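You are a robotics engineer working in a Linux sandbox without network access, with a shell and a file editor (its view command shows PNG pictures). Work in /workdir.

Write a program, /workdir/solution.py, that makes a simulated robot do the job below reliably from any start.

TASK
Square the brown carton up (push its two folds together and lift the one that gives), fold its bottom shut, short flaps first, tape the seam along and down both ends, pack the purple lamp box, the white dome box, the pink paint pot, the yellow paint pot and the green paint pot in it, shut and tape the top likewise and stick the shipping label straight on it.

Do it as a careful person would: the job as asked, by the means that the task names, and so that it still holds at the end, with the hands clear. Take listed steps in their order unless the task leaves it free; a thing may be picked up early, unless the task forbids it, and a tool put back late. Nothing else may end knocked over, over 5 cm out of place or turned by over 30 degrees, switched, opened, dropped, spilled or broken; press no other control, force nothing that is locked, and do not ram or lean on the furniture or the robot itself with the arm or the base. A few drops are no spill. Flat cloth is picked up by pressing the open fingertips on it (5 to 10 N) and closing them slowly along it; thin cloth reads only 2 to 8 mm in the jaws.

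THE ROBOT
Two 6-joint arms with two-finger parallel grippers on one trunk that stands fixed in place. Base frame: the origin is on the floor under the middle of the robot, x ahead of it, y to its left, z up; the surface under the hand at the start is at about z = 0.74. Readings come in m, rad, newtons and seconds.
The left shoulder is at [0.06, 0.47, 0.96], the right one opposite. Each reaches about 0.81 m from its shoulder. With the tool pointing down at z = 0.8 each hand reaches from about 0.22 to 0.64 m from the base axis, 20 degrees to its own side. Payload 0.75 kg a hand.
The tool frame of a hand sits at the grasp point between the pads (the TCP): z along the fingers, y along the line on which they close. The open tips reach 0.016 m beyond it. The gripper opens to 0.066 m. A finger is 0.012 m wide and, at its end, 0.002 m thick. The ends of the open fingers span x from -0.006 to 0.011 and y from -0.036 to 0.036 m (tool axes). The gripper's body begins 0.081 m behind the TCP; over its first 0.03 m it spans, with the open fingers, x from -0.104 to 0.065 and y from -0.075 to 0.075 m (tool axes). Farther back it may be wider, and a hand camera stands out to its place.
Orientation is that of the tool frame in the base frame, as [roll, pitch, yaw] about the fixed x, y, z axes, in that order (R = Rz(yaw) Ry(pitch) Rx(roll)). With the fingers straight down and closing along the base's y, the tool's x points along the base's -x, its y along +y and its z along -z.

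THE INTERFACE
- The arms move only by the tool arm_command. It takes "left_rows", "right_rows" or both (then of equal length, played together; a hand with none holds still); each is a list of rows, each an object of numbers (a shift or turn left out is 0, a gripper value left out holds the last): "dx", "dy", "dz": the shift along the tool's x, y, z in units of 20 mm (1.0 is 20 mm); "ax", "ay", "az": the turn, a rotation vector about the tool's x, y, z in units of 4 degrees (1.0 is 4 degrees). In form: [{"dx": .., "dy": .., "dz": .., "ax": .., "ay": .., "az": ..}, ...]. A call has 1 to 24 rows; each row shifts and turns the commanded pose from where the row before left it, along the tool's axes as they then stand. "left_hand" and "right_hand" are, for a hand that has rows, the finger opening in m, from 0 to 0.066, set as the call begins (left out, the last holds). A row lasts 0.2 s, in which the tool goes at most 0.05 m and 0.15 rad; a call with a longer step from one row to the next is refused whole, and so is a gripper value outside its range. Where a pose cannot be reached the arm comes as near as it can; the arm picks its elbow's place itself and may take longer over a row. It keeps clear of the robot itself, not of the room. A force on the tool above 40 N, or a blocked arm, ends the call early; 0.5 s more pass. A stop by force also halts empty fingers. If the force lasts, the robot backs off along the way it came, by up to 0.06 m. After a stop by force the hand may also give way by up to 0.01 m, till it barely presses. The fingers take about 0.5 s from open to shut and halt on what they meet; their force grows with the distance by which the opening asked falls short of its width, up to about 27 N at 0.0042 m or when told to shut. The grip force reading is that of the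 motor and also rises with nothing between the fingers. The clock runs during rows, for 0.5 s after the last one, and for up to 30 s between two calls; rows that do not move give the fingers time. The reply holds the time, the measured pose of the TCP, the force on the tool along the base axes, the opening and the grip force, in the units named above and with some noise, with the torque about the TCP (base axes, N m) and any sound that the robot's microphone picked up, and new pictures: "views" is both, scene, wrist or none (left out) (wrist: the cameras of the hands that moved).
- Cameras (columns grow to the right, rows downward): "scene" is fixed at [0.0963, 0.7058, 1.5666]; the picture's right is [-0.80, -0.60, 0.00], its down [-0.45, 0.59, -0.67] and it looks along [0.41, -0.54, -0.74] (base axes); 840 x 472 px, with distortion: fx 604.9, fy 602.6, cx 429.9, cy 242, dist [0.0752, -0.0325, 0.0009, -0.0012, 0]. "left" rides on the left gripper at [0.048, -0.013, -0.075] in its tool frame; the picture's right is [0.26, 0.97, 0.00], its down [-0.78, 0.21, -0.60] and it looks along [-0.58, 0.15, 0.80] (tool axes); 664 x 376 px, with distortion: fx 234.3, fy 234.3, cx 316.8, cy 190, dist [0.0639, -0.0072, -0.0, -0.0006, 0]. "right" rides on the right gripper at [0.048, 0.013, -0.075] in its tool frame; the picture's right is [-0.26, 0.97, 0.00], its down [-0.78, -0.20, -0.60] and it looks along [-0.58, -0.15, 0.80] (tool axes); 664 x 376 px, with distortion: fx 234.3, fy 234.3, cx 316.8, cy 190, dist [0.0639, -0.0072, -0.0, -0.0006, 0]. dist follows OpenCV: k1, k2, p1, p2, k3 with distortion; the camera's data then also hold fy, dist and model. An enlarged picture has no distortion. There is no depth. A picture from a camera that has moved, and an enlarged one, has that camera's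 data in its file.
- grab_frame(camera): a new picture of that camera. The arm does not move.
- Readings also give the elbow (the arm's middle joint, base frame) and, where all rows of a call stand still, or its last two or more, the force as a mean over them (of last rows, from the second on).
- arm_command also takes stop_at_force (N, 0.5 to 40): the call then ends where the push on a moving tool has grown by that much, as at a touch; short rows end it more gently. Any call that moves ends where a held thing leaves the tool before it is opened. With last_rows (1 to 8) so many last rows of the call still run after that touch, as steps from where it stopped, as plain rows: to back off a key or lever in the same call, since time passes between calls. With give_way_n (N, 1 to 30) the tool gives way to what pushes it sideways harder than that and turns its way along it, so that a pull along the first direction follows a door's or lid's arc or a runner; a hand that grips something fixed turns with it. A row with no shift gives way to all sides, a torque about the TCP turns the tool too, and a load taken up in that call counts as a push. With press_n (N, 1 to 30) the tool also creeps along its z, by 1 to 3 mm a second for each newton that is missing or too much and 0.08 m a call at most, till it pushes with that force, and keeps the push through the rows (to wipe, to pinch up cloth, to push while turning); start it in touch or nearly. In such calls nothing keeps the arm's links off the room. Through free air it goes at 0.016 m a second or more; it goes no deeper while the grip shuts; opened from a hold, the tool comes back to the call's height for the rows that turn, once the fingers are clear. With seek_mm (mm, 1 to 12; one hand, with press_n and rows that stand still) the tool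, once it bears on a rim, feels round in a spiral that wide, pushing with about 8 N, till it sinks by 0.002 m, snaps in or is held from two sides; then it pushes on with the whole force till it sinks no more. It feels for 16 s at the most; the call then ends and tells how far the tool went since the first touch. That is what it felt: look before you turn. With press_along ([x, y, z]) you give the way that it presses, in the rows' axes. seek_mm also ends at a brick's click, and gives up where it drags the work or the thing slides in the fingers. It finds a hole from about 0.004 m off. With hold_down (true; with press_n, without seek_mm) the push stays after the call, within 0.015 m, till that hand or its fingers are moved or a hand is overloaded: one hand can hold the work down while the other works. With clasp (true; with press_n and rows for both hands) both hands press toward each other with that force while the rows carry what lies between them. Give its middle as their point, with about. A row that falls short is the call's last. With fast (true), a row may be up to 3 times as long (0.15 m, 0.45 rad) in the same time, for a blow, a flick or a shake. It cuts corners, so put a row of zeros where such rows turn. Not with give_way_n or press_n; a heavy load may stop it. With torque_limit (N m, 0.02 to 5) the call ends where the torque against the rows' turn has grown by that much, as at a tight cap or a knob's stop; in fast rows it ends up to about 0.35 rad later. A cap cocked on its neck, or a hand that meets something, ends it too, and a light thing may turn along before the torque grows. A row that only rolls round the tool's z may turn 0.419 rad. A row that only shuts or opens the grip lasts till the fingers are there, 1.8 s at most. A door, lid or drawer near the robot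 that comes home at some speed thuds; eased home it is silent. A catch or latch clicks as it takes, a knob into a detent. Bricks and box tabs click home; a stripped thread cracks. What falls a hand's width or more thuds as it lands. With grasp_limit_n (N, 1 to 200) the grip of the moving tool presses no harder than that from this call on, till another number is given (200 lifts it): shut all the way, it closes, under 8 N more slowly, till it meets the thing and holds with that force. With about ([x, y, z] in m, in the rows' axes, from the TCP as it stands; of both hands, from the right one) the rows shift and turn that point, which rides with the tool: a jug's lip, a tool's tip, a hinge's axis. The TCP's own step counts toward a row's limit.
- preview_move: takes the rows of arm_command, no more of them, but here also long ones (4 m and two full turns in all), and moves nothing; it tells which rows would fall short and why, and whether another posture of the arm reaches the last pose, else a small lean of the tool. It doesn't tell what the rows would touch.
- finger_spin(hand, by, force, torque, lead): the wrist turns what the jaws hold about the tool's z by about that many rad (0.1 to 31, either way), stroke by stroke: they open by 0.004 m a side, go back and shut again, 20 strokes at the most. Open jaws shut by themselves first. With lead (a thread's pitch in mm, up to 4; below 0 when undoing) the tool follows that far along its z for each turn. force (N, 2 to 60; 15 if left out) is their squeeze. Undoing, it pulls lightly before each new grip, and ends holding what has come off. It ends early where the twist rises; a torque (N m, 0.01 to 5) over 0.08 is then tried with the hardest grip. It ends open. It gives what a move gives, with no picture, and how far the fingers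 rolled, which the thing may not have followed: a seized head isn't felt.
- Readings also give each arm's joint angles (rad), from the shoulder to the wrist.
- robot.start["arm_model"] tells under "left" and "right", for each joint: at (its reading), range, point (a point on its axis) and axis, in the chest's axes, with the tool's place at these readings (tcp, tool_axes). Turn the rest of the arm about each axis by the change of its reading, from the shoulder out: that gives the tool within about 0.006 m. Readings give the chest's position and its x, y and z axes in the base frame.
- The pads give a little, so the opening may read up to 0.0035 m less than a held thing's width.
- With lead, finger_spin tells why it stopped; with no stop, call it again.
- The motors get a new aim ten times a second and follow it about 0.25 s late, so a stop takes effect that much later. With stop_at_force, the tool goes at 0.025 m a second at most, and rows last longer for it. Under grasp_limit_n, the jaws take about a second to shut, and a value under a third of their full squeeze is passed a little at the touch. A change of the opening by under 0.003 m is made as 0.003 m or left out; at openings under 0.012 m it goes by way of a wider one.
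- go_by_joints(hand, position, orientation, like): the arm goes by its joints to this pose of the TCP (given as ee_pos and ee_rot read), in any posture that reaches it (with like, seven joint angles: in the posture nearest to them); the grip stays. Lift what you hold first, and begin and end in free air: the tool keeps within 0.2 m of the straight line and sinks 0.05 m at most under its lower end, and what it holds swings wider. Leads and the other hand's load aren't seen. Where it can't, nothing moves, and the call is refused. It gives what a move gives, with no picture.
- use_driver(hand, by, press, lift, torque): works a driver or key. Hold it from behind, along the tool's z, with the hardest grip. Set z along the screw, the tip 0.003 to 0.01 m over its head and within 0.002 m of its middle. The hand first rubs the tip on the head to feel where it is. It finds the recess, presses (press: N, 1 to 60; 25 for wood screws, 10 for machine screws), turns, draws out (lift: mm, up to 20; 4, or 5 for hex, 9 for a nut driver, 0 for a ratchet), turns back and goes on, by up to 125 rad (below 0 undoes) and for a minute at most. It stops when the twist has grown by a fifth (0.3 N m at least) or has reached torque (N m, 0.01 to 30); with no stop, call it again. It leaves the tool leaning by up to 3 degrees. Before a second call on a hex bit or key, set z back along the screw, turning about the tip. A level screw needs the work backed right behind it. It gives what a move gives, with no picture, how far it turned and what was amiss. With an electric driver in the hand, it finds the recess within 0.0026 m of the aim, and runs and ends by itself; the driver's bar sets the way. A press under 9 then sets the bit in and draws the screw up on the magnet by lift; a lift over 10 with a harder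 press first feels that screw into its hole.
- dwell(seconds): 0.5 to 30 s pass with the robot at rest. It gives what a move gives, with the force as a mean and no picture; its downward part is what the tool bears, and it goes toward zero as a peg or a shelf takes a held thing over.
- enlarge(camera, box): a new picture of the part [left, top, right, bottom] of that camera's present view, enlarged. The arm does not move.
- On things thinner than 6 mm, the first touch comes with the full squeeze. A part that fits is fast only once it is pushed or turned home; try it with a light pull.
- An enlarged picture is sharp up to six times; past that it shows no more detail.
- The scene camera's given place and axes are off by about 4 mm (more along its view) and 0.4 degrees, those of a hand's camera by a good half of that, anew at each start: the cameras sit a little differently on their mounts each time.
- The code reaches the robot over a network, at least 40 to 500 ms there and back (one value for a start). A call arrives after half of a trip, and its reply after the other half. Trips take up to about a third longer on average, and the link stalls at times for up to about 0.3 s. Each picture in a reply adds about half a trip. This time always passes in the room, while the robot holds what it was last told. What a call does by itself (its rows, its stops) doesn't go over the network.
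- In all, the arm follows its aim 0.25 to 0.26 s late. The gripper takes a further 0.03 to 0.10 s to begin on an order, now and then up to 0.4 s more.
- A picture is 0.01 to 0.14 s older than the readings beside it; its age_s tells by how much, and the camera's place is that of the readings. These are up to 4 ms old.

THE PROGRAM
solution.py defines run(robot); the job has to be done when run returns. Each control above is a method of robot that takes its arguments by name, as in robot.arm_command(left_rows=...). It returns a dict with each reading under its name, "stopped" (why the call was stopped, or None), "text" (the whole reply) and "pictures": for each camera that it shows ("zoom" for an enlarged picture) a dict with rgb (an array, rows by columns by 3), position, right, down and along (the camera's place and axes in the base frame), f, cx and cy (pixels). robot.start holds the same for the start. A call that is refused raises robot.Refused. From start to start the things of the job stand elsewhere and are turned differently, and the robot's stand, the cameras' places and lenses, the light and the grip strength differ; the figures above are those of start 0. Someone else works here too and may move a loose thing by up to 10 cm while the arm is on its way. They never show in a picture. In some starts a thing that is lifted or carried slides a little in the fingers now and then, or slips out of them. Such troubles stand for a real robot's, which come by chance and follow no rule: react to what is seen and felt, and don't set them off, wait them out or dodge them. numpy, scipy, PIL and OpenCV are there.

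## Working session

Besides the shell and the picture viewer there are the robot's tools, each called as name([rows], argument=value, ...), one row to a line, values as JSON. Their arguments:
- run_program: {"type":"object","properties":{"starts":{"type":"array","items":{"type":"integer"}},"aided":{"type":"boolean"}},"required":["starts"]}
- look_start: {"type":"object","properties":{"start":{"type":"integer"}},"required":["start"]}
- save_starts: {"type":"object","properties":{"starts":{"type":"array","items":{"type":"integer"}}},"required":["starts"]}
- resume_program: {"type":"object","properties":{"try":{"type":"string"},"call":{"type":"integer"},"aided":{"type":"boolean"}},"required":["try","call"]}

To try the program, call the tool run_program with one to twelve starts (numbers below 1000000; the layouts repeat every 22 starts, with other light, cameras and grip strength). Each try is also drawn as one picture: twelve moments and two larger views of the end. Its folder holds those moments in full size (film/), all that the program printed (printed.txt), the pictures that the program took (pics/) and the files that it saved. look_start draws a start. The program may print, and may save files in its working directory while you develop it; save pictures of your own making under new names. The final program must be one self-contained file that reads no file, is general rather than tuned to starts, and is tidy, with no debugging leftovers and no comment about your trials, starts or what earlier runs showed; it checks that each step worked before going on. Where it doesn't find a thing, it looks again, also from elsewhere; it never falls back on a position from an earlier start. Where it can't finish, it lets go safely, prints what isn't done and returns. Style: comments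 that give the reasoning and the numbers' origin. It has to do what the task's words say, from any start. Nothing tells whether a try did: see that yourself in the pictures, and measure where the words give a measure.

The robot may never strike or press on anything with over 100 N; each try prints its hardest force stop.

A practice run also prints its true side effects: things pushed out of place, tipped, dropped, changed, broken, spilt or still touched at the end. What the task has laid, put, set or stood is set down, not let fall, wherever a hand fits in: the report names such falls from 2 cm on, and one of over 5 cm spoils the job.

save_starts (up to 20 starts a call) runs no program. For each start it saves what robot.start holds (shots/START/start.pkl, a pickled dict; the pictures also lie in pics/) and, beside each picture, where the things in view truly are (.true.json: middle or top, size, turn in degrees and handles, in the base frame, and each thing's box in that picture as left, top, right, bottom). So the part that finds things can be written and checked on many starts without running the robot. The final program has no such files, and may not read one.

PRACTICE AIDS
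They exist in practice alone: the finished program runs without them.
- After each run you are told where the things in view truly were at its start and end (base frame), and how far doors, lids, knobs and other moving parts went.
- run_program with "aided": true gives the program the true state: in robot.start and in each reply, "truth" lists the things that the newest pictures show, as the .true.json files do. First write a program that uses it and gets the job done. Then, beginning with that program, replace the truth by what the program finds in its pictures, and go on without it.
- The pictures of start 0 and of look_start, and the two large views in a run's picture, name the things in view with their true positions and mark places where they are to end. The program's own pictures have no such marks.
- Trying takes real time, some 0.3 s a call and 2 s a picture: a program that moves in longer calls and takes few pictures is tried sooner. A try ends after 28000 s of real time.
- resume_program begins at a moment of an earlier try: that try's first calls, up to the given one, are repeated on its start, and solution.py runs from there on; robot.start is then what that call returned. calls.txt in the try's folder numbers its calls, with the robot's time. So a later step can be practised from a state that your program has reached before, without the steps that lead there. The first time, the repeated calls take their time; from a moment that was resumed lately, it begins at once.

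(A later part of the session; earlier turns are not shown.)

View /workdir/v/m1.png

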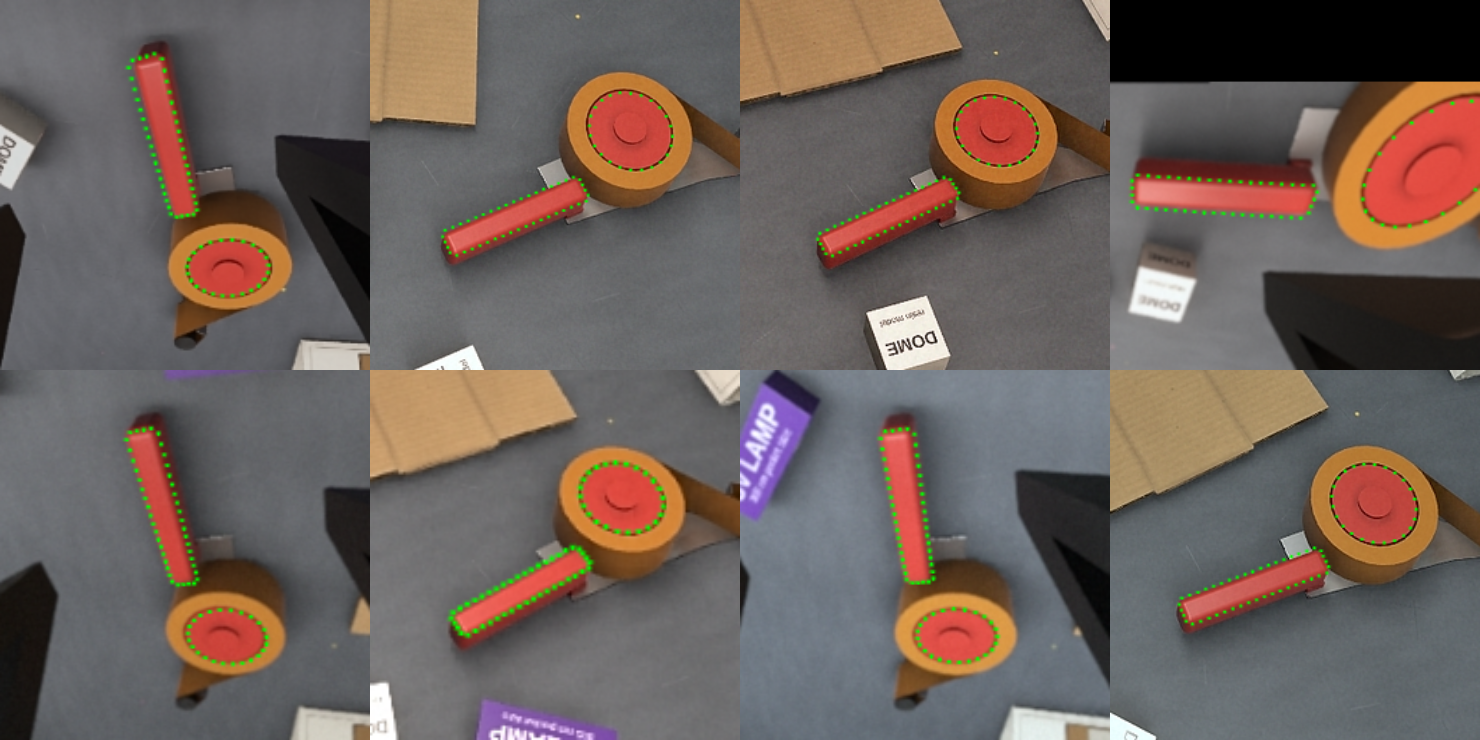

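```bash
cd /workdir && ls && wc -l src/*.py dev/*.py
```

```text
bak
dev
pics
runs
shots
solution.py
src
st
start0
v
   263 src/a_core.py
   224 src/b_rig.py
   119 src/c_carton.py
   148 src/d_calib.py
   183 src/e_plan.py
   168 src/f_see.py
   545 src/g_job.py
    57 dev/an1.py
    46 dev/an2.py
    12 dev/an3.py
    20 dev/an4.py
    14 dev/dry.py
   159 dev/dv.py
    49 dev/e_flaps.py
    25 dev/e_gun.py
    32 dev/e_stand.py
    17 dev/give.py
    29 dev/lay.py
    68 dev/lib0.py
    12 dev/mont.py
    94 dev/mot.py
    83 dev/station.py
    27 dev/station2.py
    17 dev/sv.py
  2411 total
```

```bash
cd /workdir && cat src/a_core.py src/b_rig.py
```

```text
import numpy as np
import cv2
from scipy.ndimage import gaussian_filter, map_coordinates
from scipy.optimize import least_squares
from scipy.spatial.distance import cdist
from scipy.spatial.transform import Rotation

X, Y, Z = np.eye(3)
TABLE = 0.74                      # height of the table top, from the job's description
HANDS = ("left", "right")


class Trouble(Exception):
    """A step did not work and could not be put right."""


# ---------------------------------------------------------------- geometry

def vec(*v):
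    return np.array(v, float)


def unit(v):
    v = np.asarray(v, float)
    return v / np.linalg.norm(v)


def turn(axis, degrees):
    x, y, z = unit(axis)
    K, a = np.array([[0, -z, y], [z, 0, -x], [-y, x, 0]]), np.radians(degrees)[..., None, None]
    return np.eye(3) + np.sin(a) * K + (1 - np.cos(a)) * K @ K


def apply(R, v):
    return (R @ np.asarray(v, float)[..., None])[..., 0]


def grid(*ranges):
    """All combinations of the values, one flat array to each range."""
    return [values.ravel() for values in np.meshgrid(*ranges, indexing="ij")]


def rotvec(R):
    return Rotation.from_matrix(R).as_rotvec()


def from_rotvec(v):
    return Rotation.from_rotvec(v).as_matrix()


def rot_about(i, j, a):
    """The turn of axis i toward axis j by a (rad), for one angle or an array of them."""
    R = np.zeros(np.shape(a) + (3, 3))
    R[..., 3 - i - j, 3 - i - j] = 1
    R[..., i, i] = R[..., j, j] = np.cos(a)
    R[..., j, i] = np.sin(a)
    R[..., i, j] = -R[..., j, i]
    return R


def rot_z(a):
    return rot_about(0, 1, a)


def rot_y(a):
    return rot_about(2, 0, a)


def axes_zy(z, y):
    """Tool axes with the fingers along z, closing as nearly along y as that allows."""
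    z = unit(z)
    y = unit(np.asarray(y, float) - z * np.dot(y, z))
    return np.c_[np.cross(y, z), y, z]


def axes_zx(z, x):
    z = unit(z)
    x = unit(np.asarray(x, float) - z * np.dot(x, z))
    return np.c_[x, np.cross(z, x), z]


class Pose:
    """A rigid frame, or an array of them. pose * other chains frames; pose(points) maps points out of it."""

    def __init__(self, p=(0, 0, 0), R=None):
        self.p = np.array(p, float)
        self.R = np.eye(3) if R is None else np.array(R, float)
        if self.p.shape != self.R.shape[:-1]:
            shape = np.broadcast_shapes(self.p.shape, self.R.shape[:-1])
            self.p, self.R = np.broadcast_to(self.p, shape), np.broadcast_to(self.R, shape + (3,))

    def __mul__(self, other):
        return Pose(self(other.p), self.R @ other.R)

    def __call__(self, points):
        return apply(self.R, points) + self.p

    def __getitem__(self, index):
        return Pose(self.p[index], self.R[index])

    def inv(self):
        back = np.swapaxes(self.R, -1, -2)
        return Pose(-apply(back, self.p), back)

    def shifted(self, d):
        return Pose(self.p + np.asarray(d, float), self.R)

    def turned(self, axis, degrees, about=None):
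        Q = turn(axis, degrees)
        c = self.p if about is None else np.asarray(about, float)
        return Pose(c + apply(Q, self.p - c), Q @ self.R)

    def toward(self, other, t):
        return Pose(self.p + (other.p - self.p) * t,
                    self.R @ from_rotvec(rotvec(self.R.T @ other.R) * t))

    def gap(self, other):
        """Distance (m) and angle (degrees) to another pose."""
        return (np.linalg.norm(other.p - self.p),
                np.degrees(np.linalg.norm(rotvec(self.R.T @ other.R))))


def stack(poses):
    """Poses, or arrays of them, side by side along a new last index."""
    return Pose(np.stack(np.broadcast_arrays(*[pose.p for pose in poses]), -2),
                np.stack(np.broadcast_arrays(*[pose.R for pose in poses]), -3))


# -------------------------------------------------------------- kinematics
# Link lengths and joint ranges are those of robot.start["arm_model"] with all joints at zero.
# The third of its seven joints is fixed, so six are kept here.

READ_SHOULDER = {"left": vec(0.06, 0.47, 0.96), "right": vec(0.06, -0.47, 0.96)}
SHOULDER = dict(READ_SHOULDER)            # where the shoulders truly are, once the arms are calibrated
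SENSE = {"left": -1, "right": 1}          # the left arm's waist and rolls count the other way
UPPER_ARM, FOREARM, WRIST_TO_TCP = vec(0.0595, 0, 0.3), 0.3, 0.1998
JOINT_MIN = vec(-3.054, -1.815, 0.035, -3.054, -1.833, -3.054)
JOINT_MAX = vec(3.054, 1.222, 3.107, 3.054, 2.199, 3.054)


def links(hand, q):
    """Origins and axes of upper arm, forearm, wrist and tool, for one set of angles or many."""
    s, q = SENSE[hand], np.asarray(q, float)
    upper = rot_z(s * q[..., 0]) @ rot_y(q[..., 1])
    elbow = SHOULDER[hand] + upper @ UPPER_ARM
    fore = upper @ rot_y(q[..., 2])
    wrist = elbow + fore[..., 2] * FOREARM
    rolled = fore @ rot_z(s * q[..., 3])
    R = rolled @ rot_y(q[..., 4]) @ rot_z(s * q[..., 5])
    origins = np.stack([SHOULDER[hand] + 0 * elbow, elbow, wrist, wrist + R[..., 2] * WRIST_TO_TCP], -2)
    return origins, np.stack([upper, fore, rolled, R], -3)


def chain(hand, q):
    """The tool's pose, the joints' axes and a point on each."""
    s, (origins, (upper, fore, rolled, R)) = SENSE[hand], links(hand, q)
    axes = np.array([s * Z, upper[:, 1], upper[:, 1], s * fore[:, 2], rolled[:, 1], s * R[:, 2]])
    return Pose(origins[3], R), axes, origins[[0, 0, 1, 2, 2, 2]]


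def forward(hand, q):
    origins, axes = links(hand, q)
    return Pose(origins[..., 3, :], axes[..., 3, :, :])


def as_read(hand, q):
    """The tool's pose as the robot reckons it from these readings."""
    return forward(hand, q).shifted(READ_SHOULDER[hand] - SHOULDER[hand])


def inverse(hand, p, R):
    """The two elbow-up joint sets (wrist bent one way or the other) for poses; NaN if too far."""
    s = SENSE[hand]
    w = p - R[..., 2] * WRIST_TO_TCP - SHOULDER[hand]
    upper, kink = np.linalg.norm(UPPER_ARM), np.arctan2(UPPER_ARM[0], UPPER_ARM[2])
    c = ((w * w).sum(-1) - upper ** 2 - FOREARM ** 2) / (2 * upper * FOREARM)
    bend, waist = np.arccos(np.where(np.abs(c) <= 1, c, np.nan)), np.arctan2(w[..., 1], w[..., 0])
    lean = (np.arctan2(np.hypot(w[..., 0], w[..., 1]), w[..., 2])
            - np.arctan2(FOREARM * np.sin(bend), upper + FOREARM * np.cos(bend)))
    M = np.swapaxes(rot_z(waist) @ rot_y(lean + bend), -1, -2) @ R
    return np.array([np.stack([s * waist, lean - kink, bend + kink, s * np.arctan2(k * M[..., 1, 2], k * M[..., 0, 2]),
                               k * np.arccos(np.clip(M[..., 2, 2], -1, 1)),
                               s * np.arctan2(k * M[..., 2, 1], -k * M[..., 2, 0])], -1) for k in (1, -1)])


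def postures(hand, pose):
    return [q for q in inverse(hand, pose.p, pose.R) if np.isfinite(q).all()]


def nearest_posture(hand, pose, q):
    found = postures(hand, pose)
    return min(found, key=lambda other: np.abs(other - q).sum()) if found else None


def force_torque(hand, q, force, point):
    """The torque on each joint of a force that acts at a point given in the tool's frame."""
    pose, axes, points = chain(hand, q)
    return (axes * np.cross(pose(point) - points, force)).sum(1)


def gravity_torque(hand, q):
    """Weight's torque on each joint, with rough link masses for an arm of this size."""
    pose, axes, points = chain(hand, q)
    shoulder, elbow, wrist = points[1], points[2], points[3]
    masses = ((1, 0.79, shoulder + (elbow - shoulder) * 0.68), (2, 0.73, elbow + (wrist - elbow) * 0.62),
              (4, 0.67, wrist + pose.R[:, 2] * 0.082))
    torque = np.zeros(6)
    for last, mass, at in masses:
        arm = np.cross(at - points[:last + 1], -9.81 * mass * Z)
        torque[:last + 1] += (axes[:last + 1] * arm).sum(1)
    return torque


# ----------------------------------------------------------------- cameras

class View:
    """A picture with the place and lens of its camera."""

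    def __init__(self, picture):
        self.rgb = np.asarray(picture["rgb"])
        self.given = Pose(picture["position"], Rotation.from_matrix(
            np.c_[picture["right"], picture["down"], picture["along"]]).as_matrix())
        self.pose = self.given
        self.focal = vec(picture["f"], picture.get("fy", picture["f"]))
        self.centre = vec(picture["cx"], picture["cy"])
        self.dist = np.array(picture.get("dist", np.zeros(5)), float)
        self.size = vec(self.rgb.shape[1], self.rgb.shape[0])

    def project(self, points, pose=None):
        """Pixels of points; those behind the camera or far outside its field land off the picture."""
        pose = pose or self.pose
        v = (np.atleast_2d(points) - pose.p) @ pose.R
        depth = np.maximum(v[:, 2], 1e-6)
        x, y = np.clip(v[:, 0] / depth, -2, 2), np.clip(v[:, 1] / depth, -2, 2)
        k1, k2, p1, p2, k3 = self.dist
        r2 = np.minimum(x * x + y * y, 4.0)
        g = 1 + r2 * (k1 + r2 * (k2 + r2 * k3))
        uv = np.c_[x * g + 2 * p1 * x * y + p2 * (r2 + 2 * x * x),
                   y * g + p1 * (r2 + 2 * y * y) + 2 * p2 * x * y] * self.focal + self.centre
        uv[v[:, 2] < 0.005] = -1000
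        return uv

    def rays(self, pixels):
        K = np.array([[self.focal[0], 0, self.centre[0]], [0, self.focal[1], self.centre[1]], [0, 0, 1]])
        flat = cv2.undistortPoints(np.asarray(pixels, float).reshape(-1, 1, 2), K, self.dist).reshape(-1, 2)
        d = np.c_[flat, np.ones(len(flat))] @ self.pose.R.T
        return d / np.linalg.norm(d, axis=1, keepdims=True)

    def at_height(self, pixels, z):
        d = self.rays(pixels)
        return self.pose.p + d * ((z - self.pose.p[2]) / d[:, 2])[:, None]

    def inside(self, uv, border=0):
        return ((uv >= border) & (uv <= self.size - 1 - border)).all(-1)

    def sample(self, image, uv):
        return map_coordinates(image, [uv[..., 1], uv[..., 0]], order=1, cval=np.nan)

    def plan(self, image, z, x_range, y_range, cell):
        """The image laid out on the level plane z: rows run along x, columns along y."""
        xs, ys = np.arange(*x_range, cell), np.arange(*y_range, cell)
        uv = self.project(np.stack(grid(xs, ys, [z]), -1)).reshape(len(xs), len(ys), 2).astype(np.float32)
        return cv2.remap(image, uv[..., 0], uv[..., 1], cv2.INTER_LINEAR), self.inside(uv)


# ------------------------------------------------------------------ motion

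# A moving joint trails its aim by its friction, and sags under its load; both were measured from
# the readings of slow moves (degrees, and degrees per N m of weight's torque).
FRICTION = np.radians(vec(0.20, 0.65, 0.35, 0.20, 0.27, 0.20))
FRICTION_BY_LOAD = np.radians(vec(0, 0.075, 0.03, 0, 0, 0))
SAG = np.radians(vec(0, 0.21, 0.07, 0.3, 0.3, 0))
GIVE = np.radians(vec(0.3, 0.21, 0.09, 0.3, 0.3, 4.5))       # how far a joint yields to 1 N m from outside
OPEN = 0.066
TIP = vec(0.0045, 0, 0.016)       # midway between the fingertips, in the tool's frame
DOWN = axes_zy(-Z, Y)


class Arm:
    """One arm. Poses and joint angles here are the true ones: the readings plus `offset`."""

    def __init__(self, hand):
        self.hand = hand
        self.offset = np.zeros(6)     # true joint angles less their readings
        self.mount = Pose()           # the hand camera's true place, in its given frame
        self.q = None                 # joint angles last aimed at
        self.drive = np.zeros(6)      # which way each joint was last driven, from -1 to 1
        self.trim = np.zeros(6)       # further lead, learnt from the readings while settling
        self.sent = None              # the pose that the robot holds as its command
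        self.width = OPEN
        self.load = []                # what it carries, as boxes in the tool's frame
        self.weight = (0.0, TIP)      # the weight of that (N), and where it acts

    @property
    def aim(self):
        return forward(self.hand, self.q)

    def slack(self, q):
        """How far (rad) the joints are from their stops; a straight elbow counts as a stop."""
        read = q - self.offset
        return min(np.min(read - JOINT_MIN), np.min(JOINT_MAX - read), read[2] - 0.25)

    def solve(self, pose, near=None):
        q = nearest_posture(self.hand, pose, self.q if near is None else near)
        if q is None or self.slack(q) < 0.02:
            raise Trouble(f"the {self.hand} hand cannot reach {np.round(pose.p, 3)}")
        return q

    def pressing(self, q, force, point=TIP):
        """The angles to aim at so that, held at q by what it touches, the tool exerts this force."""
        return q + GIVE * force_torque(self.hand, q, force, point)

    def command(self, q):
        """The pose to command so that the arm comes to the joint angles q."""
        # A joint's lead swings over within a tenth of a degree of travel the other way.
        self.drive = np.clip(self.drive + (q - self.q) / np.radians(0.1), -1, 1)
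        self.q = q
        own, carried = gravity_torque(self.hand, q), force_torque(self.hand, q, -Z * self.weight[0], self.weight[1])
        lead = self.drive * (FRICTION + FRICTION_BY_LOAD * np.abs(own + carried)) - SAG * own - GIVE * carried + self.trim
        read = np.clip(q - self.offset + lead, JOINT_MIN + 0.005, JOINT_MAX - 0.005)
        read[2] = max(read[2], 0.21)
        return as_read(self.hand, read)

    def row(self, q):
        """The row of arm_command that leads on to q (its units are 20 mm and 4 degrees)."""
        target = self.command(q)
        # A swing of the lead can overrun a row's limit (50 mm, 8.6 degrees); the next row makes it up.
        excess = max(np.array(self.sent.gap(target)) / (0.049, 8.4))
        if excess > 1:
            target = self.sent.toward(target, 1 / excess)
        step, self.sent = self.sent.inv() * target, target
        values = np.r_[step.p / 0.02, np.degrees(rotvec(step.R)) / 4]
        return dict(zip(("dx", "dy", "dz", "ax", "ay", "az"), map(float, values)))


class Rig:
    """Both arms and the cameras, with the errors of their readings taken out."""

    def __init__(self, robot):
        self.robot = robot
        self.arms = {hand: Arm(hand) for hand in HANDS}
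        self.left, self.right = self.arms["left"], self.arms["right"]
        self.scene = View(robot.start["pictures"]["scene"])
        self.scene_fix = Pose()       # the scene camera's true place, in its given frame
        self.reply = robot.start
        self.heard = ""               # the sounds since this was last emptied
        for arm in self.arms.values():
            arm.q = self.joints(arm.hand)
            arm.width = self.reply[arm.hand + "_width"]

    def call(self, name, **arguments):
        reply = getattr(self.robot, name)(**arguments)
        if "left_ee_pos" in reply:
            self.reply = reply
        self.heard += "".join(line for line in reply.get("text", "").splitlines() if line.startswith("heard"))
        return reply

    def read_joints(self, hand):
        return np.array(self.reply[hand + "_joint angles"], float)[[0, 1, 3, 4, 5, 6]]

    def joints(self, hand):
        return self.read_joints(hand) + self.arms[hand].offset

    def at(self, hand):
        """Where the tool truly is."""
        return forward(hand, self.joints(hand))

    def opening(self, hand):
        return self.reply[hand + "_width"]

    def jump(self, hand, q):
        """Go by joints. This also makes the robot's command known exactly, which rows never do."""
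        arm = self.arms[hand]
        target = arm.command(q)
        like = np.insert(q - arm.offset, 2, 0.0)
        self.call("go_by_joints", hand=hand, position=target.p.tolist(), like=like.tolist(),
                  orientation=Rotation.from_matrix(target.R).as_euler("xyz").tolist())
        arm.sent = target

    def play(self, tracks, widths=None, **options):
        """Run lists of joint angles, one entry to a row of 0.2 s, for one hand or both."""
        count = len(next(iter(tracks.values())))
        size = int(np.ceil(count / np.ceil(count / 24)))
        for first in range(0, count, size):
            arguments = dict(options)
            for hand, track in tracks.items():
                arm = self.arms[hand]
                arguments[hand + "_rows"] = [arm.row(q) for q in track[first:first + size]]
                if widths and widths.get(hand) is not None:
                    arm.width = arguments[hand + "_hand"] = float(widths[hand])
            if first + size < count:
                arguments.pop("views", None)
            reply = self.call("arm_command", **arguments)
            if reply["stopped"] or "out of reach" in reply["text"]:
                self.after_stop(tracks, reply)
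        return reply

    def after_stop(self, hands, reply):
        for hand in hands:
            arm = self.arms[hand]
            arm.q, arm.trim = self.joints(hand), np.zeros(6)
            self.jump(hand, arm.q)
        raise Trouble(f"a move was stopped ({reply['stopped'] or 'out of reach'})")

    def travel(self, hand, way, **options):
        """Go through postures by the joints. Rows cannot pass a straight wrist, so go_by_joints does that part."""
        arm, plain = self.arms[hand], []
        for a, b in zip([arm.q] + way, way):
            q = np.linspace(a, b, 60)
            q = q[np.abs(q[:, 4] - arm.offset[4]) < 0.2]
            if len(q):
                self.move(**{hand: plain + [q[0]]}, **options)
                for between_ends in np.linspace(q[0], q[-1], int(np.abs(q[-1] - q[0]).max() / 0.8) + 2)[1:]:
                    self.jump(hand, between_ends)
                plain = []
            plain.append(b)
        self.move(**{hand: plain}, **options)

    def move(self, left=None, right=None, speed=0.15, spin=35, hold=0, widths=None, by_joints=False, **options):
        """Take the hands through poses, in step with each other, easing in and out.

        speed is in m/s and spin in degrees/s. Between poses the tool goes straight, or with
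        by_joints the joints do; then joint angles may be given in place of poses."""
        ways = {hand: way if isinstance(way, list) else [way]
                for hand, way in zip(HANDS, (left, right)) if way is not None}
        legs = max([len(way) for way in ways.values()], default=1)
        for hand in widths or {}:
            ways.setdefault(hand, [self.arms[hand].q])
        fine = {hand: self.trace(hand, way + way[-1:] * (legs - len(way)), by_joints) for hand, way in ways.items()}
        # The time for each fine step is set by whichever hand, or joint, needs longest for it.
        steps = np.full(len(next(iter(fine.values()))) - 1, 1e-6)
        for hand, track in fine.items():
            poses = [forward(hand, q) for q in track]
            gaps = np.array([a.gap(b) for a, b in zip(poses, poses[1:])])
            swing = np.degrees(np.abs(np.diff(track, axis=0)).max(1))
            steps = np.max([steps, gaps[:, 0] / speed, gaps[:, 1] / spin, swing / (1.5 * spin)], axis=0)
        clock = np.r_[0, np.cumsum(steps)]
        rows = int(np.ceil(clock[-1] / 0.2 + 1.2))
        pace = np.ones(rows)
        pace[[0, -1]] = 0.4           # an abrupt start or stop makes the soft joints overshoot
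        times = np.r_[np.cumsum(pace) / pace.sum(), np.ones(hold)] * clock[-1]
        tracks = {hand: list(np.array([np.interp(times, clock, joint) for joint in track.T]).T)
                  for hand, track in fine.items()}
        return self.play(tracks, widths, **options)

    def trace(self, hand, way, by_joints, pieces=16):
        """Joint angles in fine steps along a way, from the present aim on."""
        arm = self.arms[hand]
        track = [arm.q]
        for goal in way:
            begin = track[-1]
            shares = np.arange(1, pieces + 1) / pieces
            if by_joints or not isinstance(goal, Pose):
                end = arm.solve(goal, begin) if isinstance(goal, Pose) else goal
                track += [begin + (end - begin) * t for t in shares]
                continue
            for t in shares:
                track.append(arm.solve(forward(hand, begin).toward(goal, t), track[-1]))
                if np.abs(track[-1] - track[-2]).max() > 1.2:
                    raise Trouble(f"the {hand} wrist would have to flip on its way")
        return np.array(track)

    def grip(self, hand, width, **options):
        self.play({hand: [self.arms[hand].q] * 3}, {hand: width}, **options)
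        return self.opening(hand)

    def look(self, camera, around=None):
        """A new picture; with points `around`, the scene camera's is enlarged to just hold them."""
        if around is None:
            return self.view(camera, self.call("grab_frame", camera=camera)["pictures"][camera])
        uv = self.scene.project(around, self.scene.given * self.scene_fix)
        box = np.r_[np.maximum(uv.min(0), 0), np.minimum(uv.max(0), self.scene.size - 1)]
        return self.view(camera, self.call("enlarge", camera=camera, box=[int(v) for v in box])["pictures"]["zoom"])

    def view(self, camera, picture):
        """A picture just taken, with the true place of its camera and the arms as they stand in it."""
        view = View(picture)
        view.camera, view.read = camera, {hand: self.read_joints(hand) for hand in HANDS}
        view.opening = {hand: self.opening(hand) for hand in HANDS}
        if camera != "scene":
            view.given = as_read(camera, view.read[camera]).inv() * view.given
        self.place(view)
        return view

    def place(self, view):
        arm = self.arms.get(view.camera)
        view.pose = forward(arm.hand, view.read[arm.hand] + arm.offset) * view.given * arm.mount if arm else view.given * self.scene_fix
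```

```bash
cd /workdir && cat src/c_carton.py src/d_calib.py
```

```text
# ------------------------------------------------------- the carton's shape
# Measured on enlarged pictures of the flat carton. Its frame sits in the middle of the inner face
# of the "front" wall, the long one that lies on the table at first: x runs along that wall to the
# left, y across the tube to the "back" wall, z from the bottom flaps to the top flaps.

LONG, WIDE, BOARD = 0.24, 0.17, 0.004
HALF_LONG_WALL, HALF_SHORT_WALL, FLAP, SLOT = 0.051, 0.047, 0.085, 0.003
DECK, STANDING = HALF_LONG_WALL + BOARD / 2, HALF_LONG_WALL + FLAP     # from the middle to a shut end, an open end
FLAT = 2.0                        # degrees that the flat carton stands open
WALLS = ("front", "left", "back", "right")
LYING = np.c_[Y, Z, X]            # the frame's axes as the carton lies at first, turned straight


class Slab:
    """A box: its frame and half sizes."""

    def __init__(self, pose, half, name=""):
        self.pose, self.half, self.name = pose, np.array(half, float), name

    def corners(self):
        return self.pose(np.array([[i, j, k] for i in (-1, 1) for j in (-1, 1) for k in (-1, 1)]) * self.half)

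    def crossed(self, eye, points, grow=0.0):
        """Whether the sight lines from the eye to the points pass through the box."""
        o = (eye - self.pose.p) @ self.pose.R
        d = (points - eye) @ self.pose.R
        d = np.where(np.abs(d) < 1e-9, 1e-9, d)
        a, b = (-self.half - grow - o) / d, (self.half + grow - o) / d
        enter, leave = np.minimum(a, b).max(1), np.maximum(a, b).min(1)
        return (enter < leave) & (enter < 1) & (leave > 0)

    def distance(self, points):
        return np.linalg.norm(np.maximum(np.abs((points - self.pose.p) @ self.pose.R) - self.half, 0), axis=1)


class Carton:
    """The carton's place, how far it stands open, and how far each flap is folded in (degrees)."""

    def __init__(self, pose, opened=FLAT, flaps=None):
        self.pose, self.opened = pose, opened
        self.flaps = {(wall, end): 0.0 for wall in WALLS for end in (-1, 1)}
        self.flaps.update(flaps or {})

    def wall(self, name):
        """A wall's frame (x along it, y inward, z up the tube), half length and half height."""
        a = np.radians(self.opened)
        side = vec(-np.cos(a), np.sin(a), 0)
        start, along, length = {
            "front": (-X * LONG / 2, X, LONG), "left": (X * LONG / 2, side, WIDE),
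            "back": (X * LONG / 2 + side * WIDE, -X, LONG), "right": (-X * LONG / 2 + side * WIDE, -side, WIDE)}[name]
        inward = np.cross(Z, along)
        frame = Pose(start + along * length / 2 - inward * BOARD / 2, np.c_[along, inward, Z])
        return self.pose * frame, length / 2, HALF_LONG_WALL if length == LONG else HALF_SHORT_WALL

    def flap(self, name, end):
        """A flap's frame on its crease (z out along the flap, y inward) and half its length."""
        frame, half, height = self.wall(name)
        tilt = turn(X, -self.flaps[name, end])
        return frame * Pose(Z * end * height, tilt if end > 0 else turn(Y, 180) @ tilt), half - SLOT

    def folded(self, flaps):
        return Carton(self.pose, self.opened, {**self.flaps, **flaps})

    @property
    def middle(self):
        """The carton's axes at the middle of the tube."""
        return self.pose * Pose(turn(Z, -self.opened) @ -X * WIDE / 2)

    @property
    def end_up(self):
        return 1 if self.pose.R[2, 2] > 0 else -1

    @property
    def deck(self):
        """The middle of the upper end's outside once it is shut: x along the seam, z up."""
        return self.middle * Pose(R=turn(X, 90 - 90 * self.end_up)) * Pose(Z * DECK)

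    def slabs(self):
        found = []
        for name in WALLS:
            frame, half, height = self.wall(name)
            found.append(Slab(frame, (half, BOARD / 2, height), (name, 0)))
            for end in (-1, 1):
                frame, half = self.flap(name, end)
                found.append(Slab(frame * Pose(Z * FLAP / 2), (half, BOARD / 2, FLAP / 2), (name, end)))
        return found


def flat_carton(x, y, yaw):
    """The flat carton with the middle of its outline at x, y."""
    R = rot_z(yaw) @ LYING
    return Carton(Pose(vec(x, y, TABLE + BOARD) + R[:, 0] * WIDE / 2, R))


def upright_carton(x, y, yaw, end_up, flaps=None):
    """The squared carton on its open top flaps (end_up -1), or on its shut bottom (end_up 1)."""
    middle = Pose((x, y, TABLE + (DECK if end_up > 0 else STANDING)), rot_z(yaw) @ turn(X, 90 - 90 * end_up))
    shut = {(wall, -1): 90.0 for wall in WALLS} if end_up > 0 else {}
    return Carton(middle * Pose(-Y * WIDE / 2), 90.0, {**shut, **(flaps or {})})


# ------------------------------------------------------------------ colours

def brownness(rgb):
    """Near 1 on card in any light, near 0 or below on the grey table and the black robot."""
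    c = np.asarray(rgb, np.float32)
    r, g, b = c[..., 0], c[..., 1], c[..., 2]
    # Card reads about (170, 130, 85): half its red is missing in blue, and green lies midway.
    tint = (r - b) / (r + 20)
    return tint / 0.42


def card_mask(rgb):
    c = np.asarray(rgb, np.float32)
    r, g, b = c[..., 0], c[..., 1], c[..., 2]
    share = (g - b) / np.maximum(r - b, 1)
    return (brownness(rgb) > 0.5) & (share > 0.3) & (share < 0.8) & (r > 45)


# --------------------------------------------------------- self-calibration
# The joints read up to 7 degrees off, which puts a fingertip 25 mm from where it is believed. The
# errors are constant through a run, so they can be found from a few pictures of a known shape:
# the flat carton's outline.

def flat_outline():
    """Points round the flat carton's upper face, and the outward direction at each, in its frame."""
    points, outward = [], []
    slabs = {slab.name: slab for slab in Carton(Pose()).slabs()}
    for (wall, end), slab in slabs.items():
        if wall not in ("back", "left"):
            continue
        hx, hy, hz = slab.half
        fold = 1 if wall == "back" else -1            # which end of this wall is a fold of the outline
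        edges = [((fold * hx, -hy, 0.004 - hz), (fold * hx, -hy, hz - 0.004), fold * X)] if end == 0 else [
            ((fold * end * hx, -hy, 0.004 - hz), (fold * end * hx, -hy, hz - 0.004), fold * end * X),
            ((0.004 - hx, -hy, hz), (hx - 0.004, -hy, hz), Z)]
        for a, b, out in edges:
            count = int(np.linalg.norm(np.subtract(a, b)) / 0.006)
            points += list(slab.pose(np.linspace(a, b, count)))
            outward += [slab.pose.R @ out] * count
    return np.array(points), np.array(outward)


def find_flat_carton(view):
    """Slide a rectangle of the flat carton's size over a plan of the card-coloured pixels."""
    cell, x_range, y_range = 0.005, (0.1, 0.8), (-0.5, 0.5)
    plan, _ = view.plan(card_mask(view.rgb).astype(np.float32), TABLE + 0.012, x_range, y_range, cell)
    offsets = np.arange(-54, 55) * cell
    u, v = np.meshgrid(offsets, offsets, indexing="ij")
    best = (-1, 0, 0, 0)
    for yaw in np.radians(np.arange(-60, 61, 3)):
        along, across = np.abs(v * np.cos(yaw) - u * np.sin(yaw)), np.abs(u * np.cos(yaw) + v * np.sin(yaw))
        inner = (along < 0.205) & (across < 0.135)
        rim = (along < 0.225) & (across < 0.155) & ~inner
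        score = cv2.filter2D(plan, -1, ((inner - 1.5 * rim) / inner.sum()).astype(np.float32), borderType=cv2.BORDER_CONSTANT)
        i, j = np.unravel_index(score.argmax(), score.shape)
        best = max(best, (score[i, j], x_range[0] + i * cell, y_range[0] + j * cell, yaw))
    return np.array(best[1:]) if best[0] > 0.55 else None


def edge_normals(view, points, outward, along):
    uv = view.project(points)
    t = view.project(points + along * 1e-3) - uv
    n = np.c_[t[:, 1], -t[:, 0]] / np.maximum(np.linalg.norm(t, axis=1), 1e-9)[:, None]
    return uv, n * np.sign(((view.project(points + outward * 1e-3) - uv) * n).sum(1))[:, None]


def match_outline(view, points, outward, reach):
    """Look across the outline, up to `reach` pixels, for where the lit card ends."""
    if not hasattr(view, "red"):
        view.red = gaussian_filter(view.rgb[..., 0].astype(np.float32), 0.6)
        view.brown = gaussian_filter(brownness(view.rgb), 0.7)
    uv, n = edge_normals(view, points, outward, np.cross(outward, Z))
    s = np.arange(-reach - 4, reach + 4.01, 0.25 if reach < 10 else 0.5)
    k = int(round(1 / (s[1] - s[0])))
    line = uv[:, None] + s[None, :, None] * n[:, None]
    red, brown = view.sample(view.red, line), view.sample(view.brown, line)
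    middle = slice(4 * k, -4 * k)
    drop = np.nan_to_num((red[:, 3 * k:-5 * k] - red[:, 5 * k:-3 * k]) / (red[:, 2 * k:-6 * k] + 10))
    beyond_red, beyond = red[:, 8 * k:], brown[:, 8 * k:]
    # Card inside and no card outside; and not black outside either, which would be a finger.
    drop[~((brown[:, 2 * k:-6 * k] > 0.6) & (beyond < 0.45) & (beyond_red > 0.24 * red[:, 2 * k:-6 * k]))] = 0
    best = drop.argmax(1)
    good = drop.max(1) > 0.12
    return good, uv + s[middle][best][:, None] * n, n


def viewing(hand, p, target, roll=0):
    """The tool's pose at p with the target in a clear part of the hand camera's picture."""
    sight = unit(target - p)
    # The fingers leave the picture clear about 20 degrees off their own direction.
    return Pose(p, turn(sight, -SENSE[hand] * roll) @ axes_zx(sight, (SHOULDER[hand] - p) * [1, 1, 0] - Z * 0.2) @ turn(Y, 20))


def calibration_postures(arm, middle):
    """Postures that show the carton to the hand's camera, with the wrist bent and rolled differently."""
    side, found = -SENSE[arm.hand], []
    for x, y, z, roll in ((0.30, 0.20, 1.08, 0), (0.50, 0.22, 1.02, 40), (0.48, 0.30, 0.93, -10),
                          (0.40, 0.14, 1.00, -50), (0.30, 0.16, 0.94, 20), (0.30, 0.32, 1.00, 70)):
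        found += postures(arm.hand, viewing(arm.hand, vec(x, side * y + 0.5 * middle[1], z), middle, roll))[:1]
    return [q for q in found if arm.slack(q) > 0.1 and q[4] > 0.15]


class Calibration:
    """The errors of joints, shoulders and cameras, and the flat carton's place, as fitted to some views."""

    # How far each unknown is expected to be off: cameras from the job's description, arms as measured.
    ARM = np.r_[np.radians([2, 0.7, 0.7, 4, 2, 4]), 0.004, 0.004, 0.002, [0.002] * 3, [0.004] * 3]
    SPREAD = np.r_[ARM, ARM, 0.004, 0.004, 0.007, [0.007] * 3, 0.05, 0.05, 0.3]

    def __init__(self, rig, views, place):
        self.rig, self.views, self.place = rig, views, place
        self.points, self.outward = flat_outline()
        self.x = np.zeros(len(self.SPREAD))
        self.sightings = []           # for each thing, its views with the direction in which each shows it

    def use(self, x):
        """Put these errors into force. Returns the carton."""
        x = x * self.SPREAD
        for hand, part in zip(HANDS, (x[:15], x[15:30])):
            arm = self.rig.arms[hand]
            arm.offset, arm.mount = part[:6], Pose(part[9:12], from_rotvec(part[12:]))
            SHOULDER[hand] = READ_SHOULDER[hand] + part[6:9]
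        self.rig.scene_fix = Pose(x[30:33], from_rotvec(x[33:36]))
        for view in self.views:
            self.rig.place(view)
        return flat_carton(*(self.place + x[36:]))

    def tie(self, top, views_and_points):
        """Note where several views see one point at the height `top`: they must come to agree on it."""
        if len(views_and_points) > 1:
            self.sightings.append((top, [(view, view.pose.inv()(point)) for view, point in views_and_points]))

    def disagreement(self):
        """How far, in pixels, the sightings of each thing lie from their mean."""
        found = [[]]
        for top, seen in self.sightings:
            eyes, rays = np.array([(view.pose.p, view.pose.R @ ray) for view, ray in seen]).swapaxes(0, 1)
            spots = (eyes + rays * ((top - eyes[:, 2]) / rays[:, 2])[:, None])[:, :2]
            sharp = np.array([view.focal[0] for view, _ in seen]) * -rays[:, 2] / (rays * rays).sum(1)
            found.append(((spots - np.average(spots, 0, sharp ** 2)) * sharp[:, None]).ravel())
        return np.concatenate(found)

    def fit(self, reaches):
        """Match the outline within each reach (pixels) in turn. Returns the share of it that fits in each view."""
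        for reach in reaches:
            carton = self.use(self.x)
            matches = [match_outline(view, carton.pose(self.points), self.outward @ carton.pose.R.T,
                                     min(reach, 14) + 2 if view.camera == "scene" else reach) for view in self.views]

            def misses(x):
                world = self.use(x).pose(self.points)
                return [((view.project(world[good]) - found[good]) * n[good]).sum(1)
                        for view, (good, found, n) in zip(self.views, matches)]

            def errors(x):
                # Neighbouring points of the outline err alike, so each counts for a third only.
                return np.r_[np.concatenate(misses(x)) / 3, self.disagreement() / 0.7]

            for _ in range(2):
                weight = 1 / np.sqrt(1 + (errors(self.x) / max(reach / 15, 0.25)) ** 2) / max(1, reach / 8)
                ties = len(self.disagreement())
                weight[len(weight) - ties:] = 1 / np.sqrt(1 + (self.disagreement() / 2) ** 2)
                self.x = least_squares(lambda x: np.r_[errors(x) * weight, x], self.x, method="lm", max_nfev=130).x
        return np.array([np.sum(np.abs(miss) < 1.2) / len(self.points) for miss in misses(self.x)])
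```

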